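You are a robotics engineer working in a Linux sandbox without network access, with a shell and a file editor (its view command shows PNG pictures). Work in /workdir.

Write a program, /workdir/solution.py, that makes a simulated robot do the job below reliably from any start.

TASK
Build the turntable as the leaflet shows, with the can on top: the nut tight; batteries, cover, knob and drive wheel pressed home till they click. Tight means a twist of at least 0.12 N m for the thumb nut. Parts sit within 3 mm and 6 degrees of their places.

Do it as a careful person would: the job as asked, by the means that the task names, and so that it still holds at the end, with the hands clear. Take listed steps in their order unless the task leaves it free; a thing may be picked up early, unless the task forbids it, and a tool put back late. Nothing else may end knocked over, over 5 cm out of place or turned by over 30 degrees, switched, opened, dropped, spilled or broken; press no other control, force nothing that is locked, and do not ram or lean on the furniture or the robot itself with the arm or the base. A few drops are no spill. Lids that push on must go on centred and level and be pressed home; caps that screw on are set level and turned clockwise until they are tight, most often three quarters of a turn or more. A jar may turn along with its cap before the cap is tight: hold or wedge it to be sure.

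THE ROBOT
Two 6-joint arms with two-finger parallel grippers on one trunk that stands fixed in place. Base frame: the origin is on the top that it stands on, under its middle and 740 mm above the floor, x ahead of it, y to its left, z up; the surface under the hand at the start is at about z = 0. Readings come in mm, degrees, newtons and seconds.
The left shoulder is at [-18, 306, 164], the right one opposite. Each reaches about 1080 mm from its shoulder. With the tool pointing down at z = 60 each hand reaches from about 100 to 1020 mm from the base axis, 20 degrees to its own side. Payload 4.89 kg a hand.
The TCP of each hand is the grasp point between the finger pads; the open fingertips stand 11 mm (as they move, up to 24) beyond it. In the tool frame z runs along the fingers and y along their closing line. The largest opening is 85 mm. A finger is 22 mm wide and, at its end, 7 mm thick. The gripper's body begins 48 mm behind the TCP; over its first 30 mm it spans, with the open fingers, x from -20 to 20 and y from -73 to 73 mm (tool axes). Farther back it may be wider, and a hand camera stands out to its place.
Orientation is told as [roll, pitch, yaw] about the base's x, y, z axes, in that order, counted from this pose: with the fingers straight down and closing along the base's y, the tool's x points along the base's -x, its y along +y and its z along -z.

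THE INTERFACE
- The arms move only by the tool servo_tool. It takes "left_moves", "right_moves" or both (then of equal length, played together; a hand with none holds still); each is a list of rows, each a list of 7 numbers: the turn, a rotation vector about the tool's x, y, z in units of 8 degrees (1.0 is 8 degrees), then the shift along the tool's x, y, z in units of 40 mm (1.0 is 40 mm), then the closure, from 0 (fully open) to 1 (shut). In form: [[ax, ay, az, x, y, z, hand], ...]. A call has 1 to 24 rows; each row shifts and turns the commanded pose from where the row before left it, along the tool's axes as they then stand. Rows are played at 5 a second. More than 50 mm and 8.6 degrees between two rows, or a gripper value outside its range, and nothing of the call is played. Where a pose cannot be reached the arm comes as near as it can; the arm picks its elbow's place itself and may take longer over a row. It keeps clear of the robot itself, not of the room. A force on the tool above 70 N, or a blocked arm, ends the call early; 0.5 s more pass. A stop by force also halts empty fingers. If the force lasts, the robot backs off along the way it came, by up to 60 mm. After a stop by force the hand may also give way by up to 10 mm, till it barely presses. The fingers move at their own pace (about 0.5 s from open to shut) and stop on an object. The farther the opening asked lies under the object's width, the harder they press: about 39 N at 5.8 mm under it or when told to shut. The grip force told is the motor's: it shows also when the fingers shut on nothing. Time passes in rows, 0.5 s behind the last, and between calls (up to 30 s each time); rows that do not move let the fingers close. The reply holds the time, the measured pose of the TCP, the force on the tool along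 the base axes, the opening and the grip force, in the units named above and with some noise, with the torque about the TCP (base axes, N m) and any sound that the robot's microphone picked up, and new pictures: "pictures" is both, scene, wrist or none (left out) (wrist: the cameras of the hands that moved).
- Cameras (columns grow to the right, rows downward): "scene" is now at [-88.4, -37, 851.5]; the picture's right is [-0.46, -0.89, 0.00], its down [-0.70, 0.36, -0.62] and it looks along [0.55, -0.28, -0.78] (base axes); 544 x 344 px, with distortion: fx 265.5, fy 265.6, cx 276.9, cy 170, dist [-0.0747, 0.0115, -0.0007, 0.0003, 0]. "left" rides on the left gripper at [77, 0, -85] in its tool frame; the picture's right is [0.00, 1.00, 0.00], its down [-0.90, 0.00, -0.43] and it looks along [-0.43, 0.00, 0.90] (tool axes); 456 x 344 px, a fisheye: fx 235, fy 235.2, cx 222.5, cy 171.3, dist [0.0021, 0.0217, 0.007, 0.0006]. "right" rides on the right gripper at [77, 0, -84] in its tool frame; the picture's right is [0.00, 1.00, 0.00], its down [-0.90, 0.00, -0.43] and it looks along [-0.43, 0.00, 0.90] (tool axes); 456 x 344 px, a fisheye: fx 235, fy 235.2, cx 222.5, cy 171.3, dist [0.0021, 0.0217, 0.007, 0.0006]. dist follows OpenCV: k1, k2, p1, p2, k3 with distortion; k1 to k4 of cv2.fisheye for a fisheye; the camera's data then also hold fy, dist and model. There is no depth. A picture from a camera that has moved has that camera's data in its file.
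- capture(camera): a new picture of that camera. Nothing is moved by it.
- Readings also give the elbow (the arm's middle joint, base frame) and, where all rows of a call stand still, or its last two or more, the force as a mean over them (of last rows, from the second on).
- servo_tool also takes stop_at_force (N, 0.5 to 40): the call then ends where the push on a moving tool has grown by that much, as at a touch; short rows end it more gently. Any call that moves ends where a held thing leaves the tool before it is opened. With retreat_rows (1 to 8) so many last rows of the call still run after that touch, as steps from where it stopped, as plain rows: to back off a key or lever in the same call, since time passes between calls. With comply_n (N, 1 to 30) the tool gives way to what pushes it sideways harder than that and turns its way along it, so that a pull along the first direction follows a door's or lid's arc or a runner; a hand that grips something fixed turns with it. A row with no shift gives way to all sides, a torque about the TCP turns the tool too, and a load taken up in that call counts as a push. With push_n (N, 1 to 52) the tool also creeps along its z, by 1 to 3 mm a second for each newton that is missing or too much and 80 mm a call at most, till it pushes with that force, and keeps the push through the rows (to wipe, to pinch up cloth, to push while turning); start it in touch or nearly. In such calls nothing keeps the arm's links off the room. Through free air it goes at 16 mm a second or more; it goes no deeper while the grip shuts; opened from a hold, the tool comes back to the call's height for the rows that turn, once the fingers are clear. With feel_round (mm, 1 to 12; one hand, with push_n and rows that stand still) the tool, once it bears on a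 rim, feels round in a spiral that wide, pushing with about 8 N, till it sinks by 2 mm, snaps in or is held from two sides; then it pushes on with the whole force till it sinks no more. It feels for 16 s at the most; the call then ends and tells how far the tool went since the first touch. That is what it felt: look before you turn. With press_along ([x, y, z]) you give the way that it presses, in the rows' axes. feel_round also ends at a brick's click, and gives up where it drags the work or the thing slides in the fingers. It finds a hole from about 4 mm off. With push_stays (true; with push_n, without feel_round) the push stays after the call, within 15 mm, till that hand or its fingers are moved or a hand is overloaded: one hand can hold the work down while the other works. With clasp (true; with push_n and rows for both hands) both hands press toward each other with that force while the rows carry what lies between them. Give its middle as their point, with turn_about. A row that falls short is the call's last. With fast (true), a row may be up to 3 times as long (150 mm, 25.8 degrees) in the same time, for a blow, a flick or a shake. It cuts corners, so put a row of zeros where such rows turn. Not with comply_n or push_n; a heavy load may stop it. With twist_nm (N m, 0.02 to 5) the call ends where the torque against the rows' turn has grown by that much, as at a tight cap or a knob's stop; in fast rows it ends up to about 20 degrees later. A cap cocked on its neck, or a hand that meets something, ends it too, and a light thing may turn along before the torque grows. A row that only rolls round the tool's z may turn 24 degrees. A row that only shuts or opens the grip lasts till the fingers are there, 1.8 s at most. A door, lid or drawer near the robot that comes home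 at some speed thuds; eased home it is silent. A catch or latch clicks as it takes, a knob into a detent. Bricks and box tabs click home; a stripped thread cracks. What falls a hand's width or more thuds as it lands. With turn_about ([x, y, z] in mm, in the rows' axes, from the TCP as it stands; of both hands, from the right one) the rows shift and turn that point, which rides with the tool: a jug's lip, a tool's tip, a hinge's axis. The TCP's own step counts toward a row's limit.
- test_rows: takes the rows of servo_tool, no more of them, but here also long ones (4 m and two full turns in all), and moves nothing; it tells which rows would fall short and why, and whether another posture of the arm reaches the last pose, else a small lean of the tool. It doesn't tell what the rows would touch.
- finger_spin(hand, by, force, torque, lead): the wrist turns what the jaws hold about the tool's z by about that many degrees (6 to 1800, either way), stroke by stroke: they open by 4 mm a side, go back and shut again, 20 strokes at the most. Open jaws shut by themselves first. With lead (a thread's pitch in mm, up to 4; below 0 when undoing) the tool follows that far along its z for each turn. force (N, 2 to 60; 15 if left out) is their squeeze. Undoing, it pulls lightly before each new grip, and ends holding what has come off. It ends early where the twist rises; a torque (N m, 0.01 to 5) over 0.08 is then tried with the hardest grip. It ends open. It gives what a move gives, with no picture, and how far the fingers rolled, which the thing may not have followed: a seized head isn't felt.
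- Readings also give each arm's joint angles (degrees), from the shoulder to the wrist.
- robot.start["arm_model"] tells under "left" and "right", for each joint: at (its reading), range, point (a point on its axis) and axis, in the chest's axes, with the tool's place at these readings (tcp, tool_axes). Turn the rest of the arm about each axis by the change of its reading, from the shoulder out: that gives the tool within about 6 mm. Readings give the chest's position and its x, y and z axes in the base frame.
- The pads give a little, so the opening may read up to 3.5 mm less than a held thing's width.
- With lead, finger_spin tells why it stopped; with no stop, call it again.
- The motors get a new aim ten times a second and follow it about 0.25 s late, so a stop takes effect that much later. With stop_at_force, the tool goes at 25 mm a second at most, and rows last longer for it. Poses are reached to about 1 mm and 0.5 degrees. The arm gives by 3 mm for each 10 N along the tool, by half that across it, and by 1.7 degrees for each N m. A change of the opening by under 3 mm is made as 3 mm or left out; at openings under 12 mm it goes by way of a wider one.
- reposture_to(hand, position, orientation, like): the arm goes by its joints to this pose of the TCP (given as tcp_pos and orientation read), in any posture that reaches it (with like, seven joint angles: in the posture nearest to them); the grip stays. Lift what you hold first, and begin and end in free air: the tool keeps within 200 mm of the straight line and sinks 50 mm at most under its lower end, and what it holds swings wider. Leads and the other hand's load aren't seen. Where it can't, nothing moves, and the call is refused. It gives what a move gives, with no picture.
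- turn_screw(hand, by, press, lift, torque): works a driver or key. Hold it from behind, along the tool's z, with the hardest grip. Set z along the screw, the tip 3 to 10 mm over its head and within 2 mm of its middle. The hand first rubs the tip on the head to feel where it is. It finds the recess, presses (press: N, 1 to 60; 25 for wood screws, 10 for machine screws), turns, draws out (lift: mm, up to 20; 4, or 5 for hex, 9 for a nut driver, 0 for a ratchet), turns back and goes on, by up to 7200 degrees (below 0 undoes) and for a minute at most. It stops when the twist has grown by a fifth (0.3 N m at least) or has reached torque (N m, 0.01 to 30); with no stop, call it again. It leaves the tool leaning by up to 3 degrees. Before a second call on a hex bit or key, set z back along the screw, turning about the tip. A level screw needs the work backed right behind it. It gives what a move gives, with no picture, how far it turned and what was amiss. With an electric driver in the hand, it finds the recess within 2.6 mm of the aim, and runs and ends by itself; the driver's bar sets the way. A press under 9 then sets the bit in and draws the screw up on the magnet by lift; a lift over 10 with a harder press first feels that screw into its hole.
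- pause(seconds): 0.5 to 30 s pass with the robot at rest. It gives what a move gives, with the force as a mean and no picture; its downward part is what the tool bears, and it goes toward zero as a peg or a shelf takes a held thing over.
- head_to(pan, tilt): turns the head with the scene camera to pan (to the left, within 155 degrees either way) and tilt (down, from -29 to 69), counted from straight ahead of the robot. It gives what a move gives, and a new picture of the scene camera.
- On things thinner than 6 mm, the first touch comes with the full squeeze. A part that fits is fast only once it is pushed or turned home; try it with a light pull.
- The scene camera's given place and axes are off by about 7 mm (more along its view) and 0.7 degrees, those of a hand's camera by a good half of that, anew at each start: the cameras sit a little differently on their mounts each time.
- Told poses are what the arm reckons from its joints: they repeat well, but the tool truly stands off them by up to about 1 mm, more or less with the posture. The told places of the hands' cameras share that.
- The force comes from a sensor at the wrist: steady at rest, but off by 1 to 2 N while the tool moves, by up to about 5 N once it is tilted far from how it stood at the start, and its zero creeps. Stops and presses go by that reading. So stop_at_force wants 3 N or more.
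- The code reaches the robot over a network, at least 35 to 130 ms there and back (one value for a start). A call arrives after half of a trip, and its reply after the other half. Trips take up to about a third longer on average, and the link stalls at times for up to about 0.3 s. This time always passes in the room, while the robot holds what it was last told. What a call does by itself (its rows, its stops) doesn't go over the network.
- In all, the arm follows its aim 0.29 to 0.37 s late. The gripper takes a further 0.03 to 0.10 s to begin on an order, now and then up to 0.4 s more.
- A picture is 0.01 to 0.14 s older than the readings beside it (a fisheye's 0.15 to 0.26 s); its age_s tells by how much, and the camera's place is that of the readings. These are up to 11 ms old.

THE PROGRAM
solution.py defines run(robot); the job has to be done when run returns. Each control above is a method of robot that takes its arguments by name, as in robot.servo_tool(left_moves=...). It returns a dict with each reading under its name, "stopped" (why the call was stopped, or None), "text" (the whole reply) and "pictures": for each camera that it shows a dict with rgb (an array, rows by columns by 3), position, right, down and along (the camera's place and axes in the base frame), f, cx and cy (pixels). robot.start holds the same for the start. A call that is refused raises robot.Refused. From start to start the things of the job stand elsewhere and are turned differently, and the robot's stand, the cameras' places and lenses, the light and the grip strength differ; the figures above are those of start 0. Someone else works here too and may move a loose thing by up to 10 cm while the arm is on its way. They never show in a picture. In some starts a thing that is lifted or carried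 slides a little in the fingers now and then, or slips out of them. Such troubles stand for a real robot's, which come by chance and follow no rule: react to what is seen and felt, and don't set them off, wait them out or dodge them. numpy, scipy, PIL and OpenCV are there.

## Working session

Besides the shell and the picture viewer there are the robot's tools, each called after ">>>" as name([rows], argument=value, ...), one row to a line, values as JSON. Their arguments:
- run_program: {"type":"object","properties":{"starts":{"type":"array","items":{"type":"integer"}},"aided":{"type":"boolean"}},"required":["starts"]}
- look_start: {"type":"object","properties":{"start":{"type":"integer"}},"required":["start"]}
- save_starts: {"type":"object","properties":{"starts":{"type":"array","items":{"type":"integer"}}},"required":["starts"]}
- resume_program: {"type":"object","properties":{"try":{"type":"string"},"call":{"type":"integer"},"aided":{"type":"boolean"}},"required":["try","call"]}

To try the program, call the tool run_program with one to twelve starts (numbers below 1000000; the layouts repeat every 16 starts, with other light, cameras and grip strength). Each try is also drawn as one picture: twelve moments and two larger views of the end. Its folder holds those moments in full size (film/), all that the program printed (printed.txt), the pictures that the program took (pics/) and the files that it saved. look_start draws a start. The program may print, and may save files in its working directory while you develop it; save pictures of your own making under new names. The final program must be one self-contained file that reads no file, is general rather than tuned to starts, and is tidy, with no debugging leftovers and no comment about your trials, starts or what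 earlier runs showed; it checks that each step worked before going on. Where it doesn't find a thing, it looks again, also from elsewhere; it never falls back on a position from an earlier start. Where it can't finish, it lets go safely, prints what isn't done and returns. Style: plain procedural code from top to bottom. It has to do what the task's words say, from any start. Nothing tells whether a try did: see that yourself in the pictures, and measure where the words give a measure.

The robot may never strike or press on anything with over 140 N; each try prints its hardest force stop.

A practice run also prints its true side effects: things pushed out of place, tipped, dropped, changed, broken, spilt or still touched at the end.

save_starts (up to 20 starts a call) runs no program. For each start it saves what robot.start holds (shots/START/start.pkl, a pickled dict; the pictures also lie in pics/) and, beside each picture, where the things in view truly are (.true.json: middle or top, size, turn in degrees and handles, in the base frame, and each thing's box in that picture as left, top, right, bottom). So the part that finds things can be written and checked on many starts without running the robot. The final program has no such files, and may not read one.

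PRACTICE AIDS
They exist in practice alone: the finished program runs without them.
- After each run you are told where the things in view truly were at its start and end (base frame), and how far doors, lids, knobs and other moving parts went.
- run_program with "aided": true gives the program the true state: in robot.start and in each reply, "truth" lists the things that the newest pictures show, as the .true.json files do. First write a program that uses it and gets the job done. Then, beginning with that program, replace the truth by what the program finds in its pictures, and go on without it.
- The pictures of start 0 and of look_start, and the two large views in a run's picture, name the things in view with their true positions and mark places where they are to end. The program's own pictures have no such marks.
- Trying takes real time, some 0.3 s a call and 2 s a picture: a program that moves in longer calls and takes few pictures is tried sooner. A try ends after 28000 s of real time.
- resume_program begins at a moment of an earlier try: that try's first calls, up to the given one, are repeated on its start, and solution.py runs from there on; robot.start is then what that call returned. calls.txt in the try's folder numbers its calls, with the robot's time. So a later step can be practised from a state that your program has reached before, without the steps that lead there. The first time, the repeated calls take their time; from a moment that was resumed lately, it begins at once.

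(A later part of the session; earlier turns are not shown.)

>>> run_program(starts=[1000,1001,1002,1003,1004,1005,1006,1007,1008,1009,1010,1011])

```text
start 1000: the program ran to its end; ended at 962 s after 571 calls; force stops 0; side effects: none; picture: runs/041_start1000/film.png
truly, at the start (base frame, mm): turntable base middle [364.0, -474.0, 40.0], turned -99.0 degrees; motor middle [179.0, -626.0, 21.0], turned -179.0 degrees; roller middle [281.0, -135.0, 16.0], turned -105.0 degrees; roller middle [269.0, -178.0, 16.0], turned -105.0 degrees; roller middle [257.0, -220.0, 16.0], turned -105.0 degrees; roller middle [246.0, -262.0, 16.0], turned -105.0 degrees; ball bearing middle [129.0, -668.0, 5.0], turned 167.0 degrees; platter middle [466.0, -184.0, 11.0], turned 160.0 degrees; plinth middle [419.0, -683.0, 20.0], turned 162.0 degrees; display can middle [524.0, -785.0, 64.0], turned -123.0 degrees; battery middle [213.0, -139.0, 15.0], turned -105.0 degrees; battery middle [190.0, -224.0, 15.0], turned -105.0 degrees; battery cover middle [399.0, -840.0, 8.0], turned -68.0 degrees; speed knob middle [336.0, -759.0, 9.0], turned -170.0 degrees; drive wheel middle [215.0, -764.0, 6.0], turned -155.0 degrees; thumb nut middle [301.0, -680.0, 6.0], turned 158.0 degrees
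truly, at the end (base frame, mm): turntable base middle [363.0, -473.0, 40.0], turned -99.0 degrees; roller middle [363.0, -469.0, 41.0], turned 81.0 degrees; roller middle [379.0, -370.0, 41.0], turned 81.0 degrees; roller middle [420.0, -427.0, 41.0], turned 171.0 degrees; roller middle [322.0, -411.0, 41.0], turned 170.0 degrees; platter middle [372.0, -419.0, 60.0], turned 121.0 degrees; plinth middle [372.0, -420.0, 77.0], turned -162.0 degrees; display can middle [372.0, -420.0, 154.0], turned -87.0 degrees; battery middle [399.0, -568.0, 21.0], turned -99.0 degrees; battery middle [374.0, -564.0, 21.0], turned -99.0 degrees; battery cover middle [386.0, -566.0, 38.0], turned -99.0 degrees; speed knob middle [301.0, -553.0, 43.0], turned -150.0 degrees; drive wheel middle [417.0, -487.0, 52.0], turned -89.0 degrees; thumb nut middle [371.0, -419.0, 78.0], turned -145.0 degrees; trivet leaflet middle [549.0, 340.0, 133.0], turned -87.0 degrees; turntable leaflet middle [601.0, -520.0, 133.0], turned -86.0 degrees
The turntable is built, with the can on top.

start 1001: the program ran to its end; ended at 1217 s after 736 calls; force stops 0; side effects: none; picture: runs/041_start1001/film.png
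truly, at the start (base frame, mm): turntable base middle [328.0, -482.0, 40.0], turned -106.0 degrees; motor middle [150.0, -647.0, 21.0], turned -160.0 degrees; roller middle [261.0, -146.0, 16.0], turned -99.0 degrees; roller middle [255.0, -190.0, 16.0], turned -99.0 degrees; roller middle [248.0, -233.0, 16.0], turned -99.0 degrees; roller middle [241.0, -277.0, 16.0], turned -99.0 degrees; ball bearing middle [208.0, -736.0, 5.0], turned 150.0 degrees; platter middle [381.0, -153.0, 11.0], turned -175.0 degrees; plinth middle [406.0, -697.0, 20.0], turned 171.0 degrees; display can middle [457.0, -769.0, 64.0], turned -83.0 degrees; battery middle [195.0, -158.0, 15.0], turned -99.0 degrees; battery middle [181.0, -245.0, 15.0], turned -99.0 degrees; battery cover middle [323.0, -860.0, 8.0], turned -88.0 degrees; speed knob middle [260.0, -753.0, 9.0], turned 178.0 degrees; drive wheel middle [332.0, -790.0, 6.0], turned 161.0 degrees; thumb nut middle [241.0, -682.0, 6.0], turned -176.0 degrees
truly, at the end (base frame, mm): turntable base middle [327.0, -481.0, 40.0], turned -105.0 degrees; roller middle [355.0, -379.0, 41.0], turned 75.0 degrees; roller middle [329.0, -476.0, 41.0], turned 75.0 degrees; roller middle [390.0, -441.0, 41.0], turned 165.0 degrees; roller middle [293.0, -415.0, 41.0], turned 165.0 degrees; platter middle [341.0, -428.0, 60.0], turned 141.0 degrees; plinth middle [341.0, -429.0, 77.0], turned 128.0 degrees; display can middle [340.0, -429.0, 154.0], turned -58.0 degrees; battery middle [353.0, -579.0, 21.0], turned -105.0 degrees; battery middle [329.0, -573.0, 21.0], turned -104.0 degrees; battery cover middle [341.0, -576.0, 38.0], turned -105.0 degrees; speed knob middle [258.0, -554.0, 43.0], turned 179.0 degrees; drive wheel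 middle [380.0, -500.0, 52.0], turned -151.0 degrees; thumb nut middle [341.0, -428.0, 78.0], turned -125.0 degrees; trivet leaflet middle [560.0, 332.0, 133.0], turned -87.0 degrees; trivet base middle [271.0, 332.0, 9.0], turned -87.0 degrees
Trouble: the nut does not go into its seat.
Trouble: the plinth is not where it was.
Trouble: the can slipped out.
The turntable is built, with the can on top.

start 1002: the program ran to its end; ended at 1025 s after 645 calls; force stops 0; side effects: none; picture: runs/041_start1002/film.png
truly, at the start (base frame, mm): turntable base middle [292.0, -494.0, 40.0], turned -79.0 degrees; motor middle [144.0, -649.0, 21.0], turned 153.0 degrees; roller middle [222.0, -166.0, 16.0], turned -110.0 degrees; roller middle [207.0, -208.0, 16.0], turned -110.0 degrees; roller middle [192.0, -249.0, 16.0], turned -110.0 degrees; roller middle [177.0, -290.0, 16.0], turned -110.0 degrees; ball bearing middle [192.0, -688.0, 5.0], turned 160.0 degrees; platter middle [535.0, -282.0, 11.0], turned -178.0 degrees; plinth middle [399.0, -723.0, 20.0], turned -146.0 degrees; display can middle [441.0, -839.0, 64.0], turned -119.0 degrees; battery middle [155.0, -165.0, 15.0], turned -110.0 degrees; battery middle [124.0, -248.0, 15.0], turned -110.0 degrees; battery cover middle [343.0, -841.0, 8.0], turned -88.0 degrees; speed knob middle [244.0, -748.0, 9.0], turned -180.0 degrees; drive wheel middle [239.0, -677.0, 6.0], turned 179.0 degrees; thumb nut middle [304.0, -696.0, 6.0], turned 174.0 degrees
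truly, at the end (base frame, mm): turntable base middle [301.0, -495.0, 40.0], turned -82.0 degrees; roller middle [300.0, -490.0, 41.0], turned 98.0 degrees; roller middle [287.0, -391.0, 41.0], turned 98.0 degrees; roller middle [344.0, -434.0, 41.0], turned -172.0 degrees; roller middle [245.0, -448.0, 41.0], turned -172.0 degrees; platter middle [294.0, -441.0, 60.0], turned 101.0 degrees; plinth middle [294.0, -441.0, 77.0], turned -168.0 degrees; display can middle [293.0, -441.0, 154.0], turned -96.0 degrees; battery middle [364.0, -575.0, 21.0], turned -82.0 degrees; battery middle [339.0, -579.0, 21.0], turned -83.0 degrees; battery cover middle [351.0, -577.0, 38.0], turned -82.0 degrees; speed knob middle [266.0, -589.0, 43.0], turned -173.0 degrees; trivet leaflet middle [567.0, 316.0, 133.0], turned -89.0 degrees; trivet base middle [278.0, 326.0, 9.0], turned -89.0 degrees; trivet frame middle [328.0, 72.0, 6.0], turned -89.0 degrees; parts board middle [169.0, -217.0, 5.0], turned -110.0 degrees
Trouble: the bearing slipped out.
The turntable is built, with the can on top.

start 1003: the program ran to its end; ended at 951 s after 566 calls; force stops 0; side effects: none; picture: runs/041_start1003/film.png
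truly, at the start (base frame, mm): turntable base middle [325.0, -467.0, 40.0], turned -93.0 degrees; motor middle [177.0, -645.0, 21.0], turned 171.0 degrees; roller middle [274.0, -111.0, 16.0], turned -81.0 degrees; roller middle [282.0, -155.0, 16.0], turned -81.0 degrees; roller middle [289.0, -198.0, 16.0], turned -81.0 degrees; roller middle [296.0, -241.0, 16.0], turned -81.0 degrees; ball bearing middle [165.0, -693.0, 5.0], turned 157.0 degrees; platter middle [459.0, -174.0, 11.0], turned 146.0 degrees; plinth middle [400.0, -689.0, 20.0], turned -146.0 degrees; display can middle [460.0, -772.0, 64.0], turned -111.0 degrees; battery middle [215.0, -143.0, 15.0], turned -81.0 degrees; battery middle [229.0, -230.0, 15.0], turned -81.0 degrees; battery cover middle [341.0, -806.0, 8.0], turned -97.0 degrees; speed knob middle [243.0, -688.0, 9.0], turned -158.0 degrees; drive wheel middle [269.0, -785.0, 6.0], turned 157.0 degrees; thumb nut middle [326.0, -649.0, 6.0], turned -157.0 degrees
truly, at the end (base frame, mm): turntable base middle [324.0, -466.0, 40.0], turned -92.0 degrees; roller middle [325.0, -461.0, 41.0], turned 87.0 degrees; roller middle [328.0, -361.0, 41.0], turned -93.0 degrees; roller middle [376.0, -413.0, 41.0], turned 178.0 degrees; roller middle [276.0, -409.0, 41.0], turned 177.0 degrees; platter middle [327.0, -411.0, 60.0], turned 99.0 degrees; plinth middle [326.0, -412.0, 77.0], turned -163.0 degrees; display can middle [326.0, -412.0, 154.0], turned -84.0 degrees; battery middle [371.0, -556.0, 21.0], turned -93.0 degrees; battery middle [346.0, -555.0, 21.0], turned -92.0 degrees; battery cover middle [359.0, -555.0, 38.0], turned -92.0 degrees; speed knob middle [273.0, -552.0, 43.0], turned -145.0 degrees; drive wheel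 middle [380.0, -474.0, 52.0], turned -161.0 degrees; trivet leaflet middle [562.0, 335.0, 133.0], turned -88.0 degrees; trivet base middle [273.0, 337.0, 9.0], turned -88.0 degrees; turntable leaflet middle [615.0, -514.0, 133.0], turned -93.0 degrees
The turntable is built, with the can on top.

start 1004: the program ran to its end; ended at 1036 s after 624 calls; force stops 0; side effects: none; picture: runs/041_start1004/film.png
truly, at the start (base frame, mm): turntable base middle [327.0, -493.0, 40.0], turned -98.0 degrees; motor middle [178.0, -679.0, 21.0], turned 152.0 degrees; roller middle [255.0, -138.0, 16.0], turned -99.0 degrees; roller middle [248.0, -181.0, 16.0], turned -99.0 degrees; roller middle [242.0, -225.0, 16.0], turned -99.0 degrees; roller middle [235.0, -268.0, 16.0], turned -99.0 degrees; ball bearing middle [110.0, -780.0, 5.0], turned -156.0 degrees; platter middle [416.0, -236.0, 11.0], turned -173.0 degrees; plinth middle [390.0, -741.0, 20.0], turned 154.0 degrees; display can middle [392.0, -850.0, 64.0], turned -104.0 degrees; battery middle [188.0, -149.0, 15.0], turned -99.0 degrees; battery middle [175.0, -236.0, 15.0], turned -99.0 degrees; battery cover middle [268.0, -877.0, 8.0], turned -91.0 degrees; speed knob middle [278.0, -680.0, 9.0], turned -161.0 degrees; drive wheel middle [114.0, -723.0, 6.0], turned 152.0 degrees; thumb nut middle [330.0, -676.0, 6.0], turned -178.0 degrees
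truly, at the end (base frame, mm): turntable base middle [286.0, -452.0, 40.0], turned -98.0 degrees; roller middle [300.0, -348.0, 41.0], turned 81.0 degrees; roller middle [286.0, -447.0, 41.0], turned 81.0 degrees; roller middle [342.0, -404.0, 41.0], turned 171.0 degrees; roller middle [244.0, -390.0, 41.0], turned 173.0 degrees; platter middle [293.0, -397.0, 60.0], turned 104.0 degrees; plinth middle [293.0, -397.0, 77.0], turned 145.0 degrees; display can middle [293.0, -397.0, 154.0], turned -68.0 degrees; battery middle [323.0, -546.0, 21.0], turned -98.0 degrees; battery middle [298.0, -542.0, 21.0], turned -98.0 degrees; battery cover middle [311.0, -544.0, 38.0], turned -98.0 degrees; speed knob middle [226.0, -532.0, 43.0], turned -167.0 degrees; drive wheel middle [341.0, -465.0, 52.0], turned -142.0 degrees; trivet leaflet middle [558.0, 303.0, 133.0], turned -89.0 degrees; trivet base middle [269.0, 311.0, 9.0], turned -89.0 degrees; parts board middle [209.0, -197.0, 5.0], turned -99.0 degrees
The turntable is built, with the can on top.

start 1005: the program ran to its end; ended at 1003 s after 625 calls; force stops 0; side effects: none; picture: runs/041_start1005/film.png
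truly, at the start (base frame, mm): turntable base middle [356.0, -498.0, 40.0], turned -97.0 degrees; motor middle [164.0, -655.0, 21.0], turned 180.0 degrees; roller middle [267.0, -171.0, 16.0], turned -111.0 degrees; roller middle [251.0, -212.0, 16.0], turned -111.0 degrees; roller middle [236.0, -253.0, 16.0], turned -111.0 degrees; roller middle [220.0, -294.0, 16.0], turned -111.0 degrees; ball bearing middle [162.0, -747.0, 5.0], turned -141.0 degrees; platter middle [386.0, -251.0, 11.0], turned 180.0 degrees; plinth middle [424.0, -716.0, 20.0], turned -169.0 degrees; display can middle [440.0, -822.0, 64.0], turned -92.0 degrees; battery middle [199.0, -169.0, 15.0], turned -111.0 degrees; battery middle [168.0, -251.0, 15.0], turned -111.0 degrees; battery cover middle [318.0, -854.0, 8.0], turned -76.0 degrees; speed knob middle [285.0, -771.0, 9.0], turned 165.0 degrees; drive wheel middle [231.0, -693.0, 6.0], turned -164.0 degrees; thumb nut middle [295.0, -686.0, 6.0], turned 167.0 degrees
truly, at the end (base frame, mm): turntable base middle [355.0, -497.0, 40.0], turned -97.0 degrees; roller middle [356.0, -492.0, 41.0], turned 84.0 degrees; roller middle [367.0, -392.0, 41.0], turned 83.0 degrees; roller middle [312.0, -437.0, 41.0], turned 174.0 degrees; roller middle [411.0, -448.0, 41.0], turned 173.0 degrees; platter middle [362.0, -443.0, 60.0], turned 143.0 degrees; plinth middle [361.0, -443.0, 77.0], turned -151.0 degrees; display can middle [361.0, -442.0, 154.0], turned -54.0 degrees; battery middle [395.0, -590.0, 21.0], turned -96.0 degrees; battery middle [370.0, -588.0, 21.0], turned -97.0 degrees; battery cover middle [383.0, -589.0, 38.0], turned -97.0 degrees; speed knob middle [297.0, -579.0, 43.0], turned 115.0 degrees; drive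 wheel middle [410.0, -509.0, 52.0], turned -156.0 degrees; thumb nut middle [361.0, -443.0, 78.0], turned -134.0 degrees; trivet leaflet middle [596.0, 302.0, 133.0], turned -90.0 degrees; trivet base middle [307.0, 316.0, 9.0], turned -90.0 degrees
Trouble: the knob is not where it was.
The turntable is built, with the can on top.

start 1006: the program ran to its end; ended at 959 s after 598 calls; force stops 0; side effects: none; picture: runs/041_start1006/film.png
truly, at the start (base frame, mm): turntable base middle [437.0, -453.0, 40.0], turned -98.0 degrees; motor middle [159.0, -528.0, 21.0], turned 166.0 degrees; roller middle [187.0, -180.0, 16.0], turned -54.0 degrees; roller middle [213.0, -216.0, 16.0], turned -54.0 degrees; roller middle [239.0, -251.0, 16.0], turned -54.0 degrees; roller middle [265.0, -287.0, 16.0], turned -54.0 degrees; ball bearing middle [350.0, -643.0, 5.0], turned -171.0 degrees; platter middle [474.0, -164.0, 11.0], turned 158.0 degrees; plinth middle [414.0, -685.0, 20.0], turned 171.0 degrees; display can middle [534.0, -752.0, 64.0], turned -114.0 degrees; battery middle [149.0, -236.0, 15.0], turned -54.0 degrees; battery middle [200.0, -307.0, 15.0], turned -54.0 degrees; battery cover middle [449.0, -821.0, 8.0], turned -72.0 degrees; speed knob middle [256.0, -704.0, 9.0], turned 165.0 degrees; drive wheel middle [303.0, -700.0, 6.0], turned -175.0 degrees; thumb nut middle [273.0, -617.0, 6.0], turned -142.0 degrees
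truly, at the end (base frame, mm): turntable base middle [436.0, -452.0, 40.0], turned -97.0 degrees; roller middle [437.0, -448.0, 41.0], turned 83.0 degrees; roller middle [449.0, -348.0, 41.0], turned -96.0 degrees; roller middle [393.0, -391.0, 41.0], turned -7.0 degrees; roller middle [492.0, -404.0, 41.0], turned -7.0 degrees; ball bearing middle [443.0, -398.0, 44.0], turned -133.0 degrees; platter middle [443.0, -398.0, 60.0], turned 122.0 degrees; plinth middle [443.0, -398.0, 77.0], turned -152.0 degrees; display can middle [442.0, -398.0, 154.0], turned -91.0 degrees; battery middle [450.0, -543.0, 21.0], turned -97.0 degrees; battery middle [475.0, -546.0, 21.0], turned -98.0 degrees; battery cover middle [462.0, -544.0, 38.0], turned -97.0 degrees; speed knob middle [377.0, -534.0, 43.0], turned 142.0 degrees; drive wheel middle [491.0, -464.0, 52.0], turned -123.0 degrees; turntable leaflet middle [664.0, -476.0, 133.0], turned -89.0 degrees; trivet leaflet middle [604.0, 353.0, 133.0], turned -88.0 degrees
The turntable is built, with the can on top.

start 1007: the program ran to its end; ended at 1094 s after 715 calls; force stops 1, the hardest at 70 N; side effects: none; picture: runs/041_start1007/film.png
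truly, at the start (base frame, mm): turntable base middle [319.0, -536.0, 40.0], turned -110.0 degrees; motor middle [94.0, -705.0, 21.0], turned -167.0 degrees; roller middle [233.0, -175.0, 16.0], turned -92.0 degrees; roller middle [231.0, -219.0, 16.0], turned -92.0 degrees; roller middle [230.0, -263.0, 16.0], turned -92.0 degrees; roller middle [228.0, -307.0, 16.0], turned -92.0 degrees; ball bearing middle [35.0, -754.0, 5.0], turned 146.0 degrees; platter middle [433.0, -286.0, 11.0], turned -177.0 degrees; plinth middle [366.0, -751.0, 20.0], turned 169.0 degrees; display can middle [378.0, -874.0, 64.0], turned -87.0 degrees; battery middle [168.0, -194.0, 15.0], turned -92.0 degrees; battery middle [165.0, -282.0, 15.0], turned -92.0 degrees; battery cover middle [251.0, -897.0, 8.0], turned -119.0 degrees; speed knob middle [92.0, -649.0, 9.0], turned 174.0 degrees; drive wheel middle [41.0, -658.0, 6.0], turned -171.0 degrees; thumb nut middle [176.0, -729.0, 6.0], turned 141.0 degrees
truly, at the end (base frame, mm): turntable base middle [318.0, -535.0, 40.0], turned -110.0 degrees; roller middle [355.0, -437.0, 41.0], turned 70.0 degrees; roller middle [384.0, -501.0, 41.0], turned 160.0 degrees; roller middle [291.0, -467.0, 41.0], turned 159.0 degrees; roller middle [320.0, -530.0, 41.0], turned 69.0 degrees; platter middle [337.0, -484.0, 60.0], turned 148.0 degrees; plinth middle [337.0, -484.0, 77.0], turned -167.0 degrees; display can middle [337.0, -485.0, 154.0], turned -47.0 degrees; battery middle [336.0, -635.0, 21.0], turned -110.0 degrees; battery middle [312.0, -627.0, 21.0], turned -110.0 degrees; battery cover middle [324.0, -631.0, 38.0], turned -110.0 degrees; speed knob middle [243.0, -601.0, 43.0], turned -148.0 degrees; drive wheel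 middle [369.0, -559.0, 52.0], turned -116.0 degrees; turntable leaflet middle [556.0, -629.0, 133.0], turned -99.0 degrees; trivet base middle [330.0, 275.0, 9.0], turned -97.0 degrees; trivet leaflet middle [615.0, 227.0, 133.0], turned -97.0 degrees
Trouble: the battery 2 was missed.
The turntable is built, with the can on top.

start 1008: the program ran to its end; ended at 968 s after 595 calls; force stops 0; side effects: none; picture: runs/041_start1008/film.png
truly, at the start (base frame, mm): turntable base middle [306.0, -493.0, 40.0], turned -97.0 degrees; motor middle [148.0, -558.0, 21.0], turned 168.0 degrees; roller middle [243.0, -156.0, 16.0], turned -88.0 degrees; roller middle [245.0, -200.0, 16.0], turned -88.0 degrees; roller middle [247.0, -244.0, 16.0], turned -88.0 degrees; roller middle [249.0, -288.0, 16.0], turned -88.0 degrees; ball bearing middle [160.0, -702.0, 5.0], turned -169.0 degrees; platter middle [381.0, -208.0, 11.0], turned 172.0 degrees; plinth middle [395.0, -743.0, 20.0], turned -176.0 degrees; display can middle [480.0, -824.0, 64.0], turned -102.0 degrees; battery middle [180.0, -181.0, 15.0], turned -88.0 degrees; battery middle [184.0, -269.0, 15.0], turned -88.0 degrees; battery cover middle [367.0, -855.0, 8.0], turned -107.0 degrees; speed knob middle [254.0, -732.0, 9.0], turned -180.0 degrees; drive wheel middle [264.0, -783.0, 6.0], turned -153.0 degrees; thumb nut middle [247.0, -680.0, 6.0], turned 164.0 degrees
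truly, at the end (base frame, mm): turntable base middle [305.0, -492.0, 40.0], turned -97.0 degrees; roller middle [317.0, -388.0, 41.0], turned 84.0 degrees; roller middle [306.0, -488.0, 41.0], turned 83.0 degrees; roller middle [261.0, -432.0, 41.0], turned 173.0 degrees; roller middle [361.0, -443.0, 41.0], turned 174.0 degrees; platter middle [312.0, -438.0, 60.0], turned 121.0 degrees; plinth middle [312.0, -437.0, 77.0], turned -152.0 degrees; display can middle [311.0, -438.0, 154.0], turned -79.0 degrees; battery middle [345.0, -585.0, 21.0], turned -97.0 degrees; battery middle [320.0, -582.0, 21.0], turned -97.0 degrees; battery cover middle [333.0, -584.0, 38.0], turned -97.0 degrees; speed knob middle [247.0, -574.0, 43.0], turned -172.0 degrees; drive wheel middle [361.0, -504.0, 52.0], turned -115.0 degrees; trivet leaflet middle [569.0, 317.0, 133.0], turned -89.0 degrees; turntable leaflet middle [556.0, -535.0, 133.0], turned -94.0 degrees; trivet base middle [280.0, 327.0, 9.0], turned -89.0 degrees
The turntable is built, with the can on top.

start 1009: the program ran to its end; ended at 1118 s after 662 calls; force stops 0; side effects: none; picture: runs/041_start1009/film.png
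truly, at the start (base frame, mm): turntable base middle [312.0, -486.0, 40.0], turned -85.0 degrees; motor middle [328.0, -676.0, 21.0], turned -168.0 degrees; roller middle [195.0, -144.0, 16.0], turned -84.0 degrees; roller middle [199.0, -188.0, 16.0], turned -84.0 degrees; roller middle [204.0, -232.0, 16.0], turned -84.0 degrees; roller middle [209.0, -276.0, 16.0], turned -84.0 degrees; ball bearing middle [177.0, -672.0, 5.0], turned -173.0 degrees; platter middle [501.0, -232.0, 11.0], turned 153.0 degrees; plinth middle [368.0, -753.0, 20.0], turned 178.0 degrees; display can middle [406.0, -865.0, 64.0], turned -88.0 degrees; battery middle [133.0, -173.0, 15.0], turned -84.0 degrees; battery middle [143.0, -261.0, 15.0], turned -84.0 degrees; battery cover middle [307.0, -847.0, 8.0], turned -92.0 degrees; speed knob middle [202.0, -749.0, 9.0], turned 161.0 degrees; drive wheel middle [148.0, -749.0, 6.0], turned 163.0 degrees; thumb nut middle [252.0, -702.0, 6.0], turned -146.0 degrees
truly, at the end (base frame, mm): turntable base middle [311.0, -485.0, 40.0], turned -84.0 degrees; motor middle [367.0, -485.0, 35.0], turned -152.0 degrees; roller middle [310.0, -481.0, 41.0], turned 95.0 degrees; roller middle [300.0, -381.0, 41.0], turned 96.0 degrees; roller middle [355.0, -426.0, 41.0], turned -174.0 degrees; roller middle [255.0, -435.0, 41.0], turned -174.0 degrees; platter middle [305.0, -431.0, 60.0], turned 84.0 degrees; plinth middle [305.0, -430.0, 77.0], turned -176.0 degrees; display can middle [304.0, -430.0, 154.0], turned -67.0 degrees; battery middle [370.0, -568.0, 21.0], turned -84.0 degrees; battery middle [345.0, -570.0, 21.0], turned -85.0 degrees; battery cover middle [357.0, -569.0, 38.0], turned -84.0 degrees; speed knob middle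 [272.0, -578.0, 43.0], turned 121.0 degrees; thumb nut middle [305.0, -431.0, 78.0], turned -69.0 degrees; trivet leaflet middle [594.0, 290.0, 133.0], turned -92.0 degrees; trivet base middle [306.0, 315.0, 9.0], turned -92.0 degrees
Trouble: the nut slipped out.
The turntable is built, with the can on top.

start 1010: the program ran to its end; ended at 971 s after 599 calls; force stops 0; side effects: none; picture: runs/041_start1010/film.png
truly, at the start (base frame, mm): turntable base middle [332.0, -526.0, 40.0], turned -86.0 degrees; motor middle [188.0, -589.0, 21.0], turned 175.0 degrees; roller middle [307.0, -204.0, 16.0], turned -97.0 degrees; roller middle [302.0, -248.0, 16.0], turned -97.0 degrees; roller middle [296.0, -291.0, 16.0], turned -97.0 degrees; roller middle [291.0, -335.0, 16.0], turned -97.0 degrees; ball bearing middle [326.0, -700.0, 5.0], turned -166.0 degrees; platter middle [464.0, -202.0, 11.0], turned -156.0 degrees; plinth middle [421.0, -716.0, 20.0], turned 178.0 degrees; display can middle [434.0, -794.0, 64.0], turned -92.0 degrees; battery middle [241.0, -218.0, 15.0], turned -97.0 degrees; battery middle [230.0, -306.0, 15.0], turned -97.0 degrees; battery cover middle [320.0, -859.0, 8.0], turned -120.0 degrees; speed knob middle [339.0, -746.0, 9.0], turned -172.0 degrees; drive wheel middle [230.0, -782.0, 6.0], turned -156.0 degrees; thumb nut middle [198.0, -655.0, 6.0], turned 152.0 degrees
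truly, at the end (base frame, mm): turntable base middle [373.0, -535.0, 40.0], turned -86.0 degrees; roller middle [373.0, -530.0, 41.0], turned 94.0 degrees; roller middle [319.0, -483.0, 41.0], turned -176.0 degrees; roller middle [419.0, -476.0, 41.0], turned -176.0 degrees; roller middle [366.0, -430.0, 41.0], turned 94.0 degrees; platter middle [369.0, -480.0, 60.0], turned 149.0 degrees; plinth middle [369.0, -480.0, 77.0], turned -178.0 degrees; display can middle [368.0, -480.0, 154.0], turned -73.0 degrees; battery middle [405.0, -621.0, 21.0], turned -86.0 degrees; battery middle [430.0, -619.0, 21.0], turned -86.0 degrees; battery cover middle [417.0, -620.0, 38.0], turned -86.0 degrees; speed knob middle [332.0, -626.0, 43.0], turned -154.0 degrees; trivet leaflet middle [569.0, 299.0, 133.0], turned -88.0 degrees; turntable leaflet middle [603.0, -545.0, 133.0], turned -79.0 degrees; trivet base middle [280.0, 306.0, 9.0], turned -88.0 degrees; parts board middle [263.0, -265.0, 5.0], turned -97.0 degrees
The turntable is built, with the can on top.

start 1011: the program ran to its end; ended at 954 s after 572 calls; force stops 0; side effects: none; picture: runs/041_start1011/film.png
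truly, at the start (base frame, mm): turntable base middle [340.0, -469.0, 40.0], turned -75.0 degrees; motor middle [201.0, -580.0, 21.0], turned -179.0 degrees; roller middle [322.0, -131.0, 16.0], turned -91.0 degrees; roller middle [321.0, -175.0, 16.0], turned -91.0 degrees; roller middle [320.0, -219.0, 16.0], turned -91.0 degrees; roller middle [319.0, -263.0, 16.0], turned -91.0 degrees; ball bearing middle [199.0, -701.0, 5.0], turned -172.0 degrees; platter middle [578.0, -232.0, 11.0], turned -174.0 degrees; plinth middle [478.0, -702.0, 20.0], turned 178.0 degrees; display can middle [465.0, -785.0, 64.0], turned -68.0 degrees; battery middle [257.0, -151.0, 15.0], turned -91.0 degrees; battery middle [256.0, -239.0, 15.0], turned -91.0 degrees; battery cover middle [372.0, -822.0, 8.0], turned -76.0 degrees; speed knob middle [288.0, -762.0, 9.0], turned -157.0 degrees; drive wheel middle [214.0, -746.0, 6.0], turned -170.0 degrees; thumb nut middle [408.0, -691.0, 6.0], turned -147.0 degrees
truly, at the end (base frame, mm): turntable base middle [338.0, -468.0, 40.0], turned -75.0 degrees; motor middle [394.0, -459.0, 35.0], turned -149.0 degrees; roller middle [337.0, -464.0, 41.0], turned 106.0 degrees; roller middle [311.0, -368.0, 41.0], turned 105.0 degrees; roller middle [276.0, -428.0, 41.0], turned -165.0 degrees; roller middle [372.0, -402.0, 41.0], turned -165.0 degrees; ball bearing middle [324.0, -415.0, 44.0], turned -111.0 degrees; platter middle [324.0, -416.0, 60.0], turned 96.0 degrees; plinth middle [324.0, -415.0, 77.0], turned -154.0 degrees; display can middle [324.0, -415.0, 154.0], turned -37.0 degrees; battery middle [410.0, -540.0, 21.0], turned -75.0 degrees; battery middle [386.0, -547.0, 21.0], turned -75.0 degrees; battery cover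 middle [398.0, -543.0, 38.0], turned -75.0 degrees; speed knob middle [315.0, -566.0, 43.0], turned -141.0 degrees; drive wheel middle [394.0, -459.0, 52.0], turned -110.0 degrees; thumb nut middle [324.0, -415.0, 78.0], turned -144.0 degrees
The turntable is built, with the can on top.
```

```bash
cd /workdir && cmp solution.py final_041.py && echo same; wc -l solution.py; python -c "import ast;ast.parse(open('solution.py').read());print('parses')"; grep -n -i -E "open\(|imwrite|\.save\(|truth|pickle|debug|start [0-9]|trial" solution.py | head; ls runs | tail -14; ls runs/041_start1007; cat runs/041_start1007/printed.txt
```

```text
same
1563 solution.py
parses
040_start91
040_start92
041_start1000
041_start1001
041_start1002
041_start1003
041_start1004
041_start1005
041_start1006
041_start1007
041_start1008
041_start1009
041_start1010
041_start1011
calls.txt
film
film.png
pics
printed.txt
solution.py
Trouble: the battery 2 was missed.
The turntable is built, with the can on top.
```

```bash
cd /workdir && for d in runs/041_start*; do echo "== $d"; cat $d/printed.txt | cut -c1-200 | tail -12; done
```

```text
== runs/041_start1000
The turntable is built, with the can on top.
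== runs/041_start1001
Trouble: the nut does not go into its seat.
Trouble: the plinth is not where it was.
Trouble: the can slipped out.
The turntable is built, with the can on top.
== runs/041_start1002
Trouble: the bearing slipped out.
The turntable is built, with the can on top.
== runs/041_start1003
The turntable is built, with the can on top.
== runs/041_start1004
The turntable is built, with the can on top.
== runs/041_start1005
Trouble: the knob is not where it was.
The turntable is built, with the can on top.
== runs/041_start1006
The turntable is built, with the can on top.
== runs/041_start1007
Trouble: the battery 2 was missed.
The turntable is built, with the can on top.
== runs/041_start1008
The turntable is built, with the can on top.
== runs/041_start1009
Trouble: the nut slipped out.
The turntable is built, with the can on top.
== runs/041_start1010
The turntable is built, with the can on top.
== runs/041_start1011
The turntable is built, with the can on top.
```

View /workdir/runs/041_start1007/film.png

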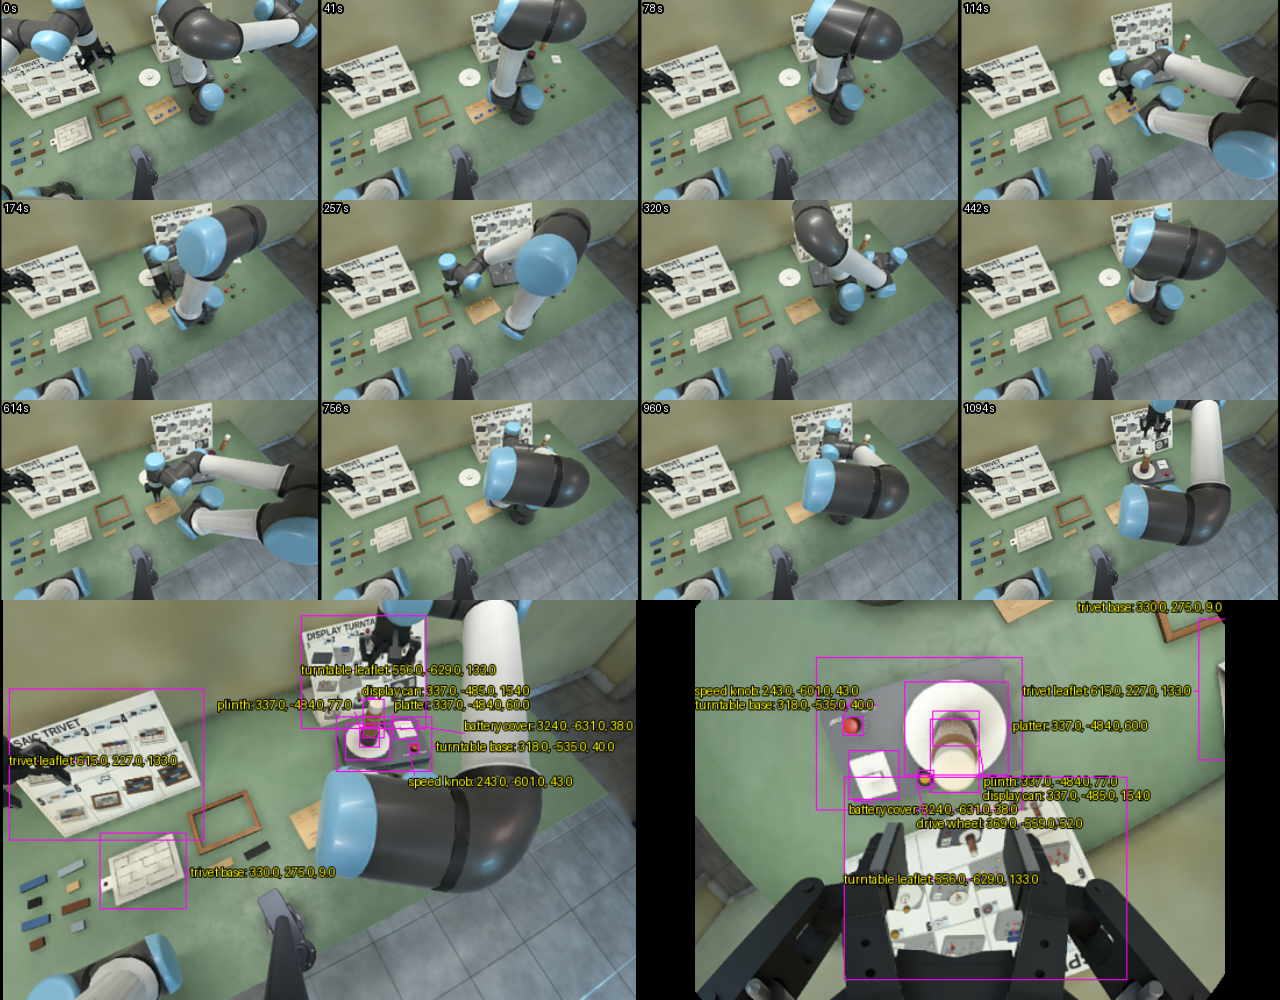

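```bash
cd /workdir && cmp solution.py runs/041_start1007/solution.py && echo "same as run"; grep -n -i -E "force|stop" runs/041_start1007/calls.txt | cut -c1-220 | head -30; wc -l runs/041_start1007/calls.txt
```

```text
same as run
715 runs/041_start1007/calls.txt
```

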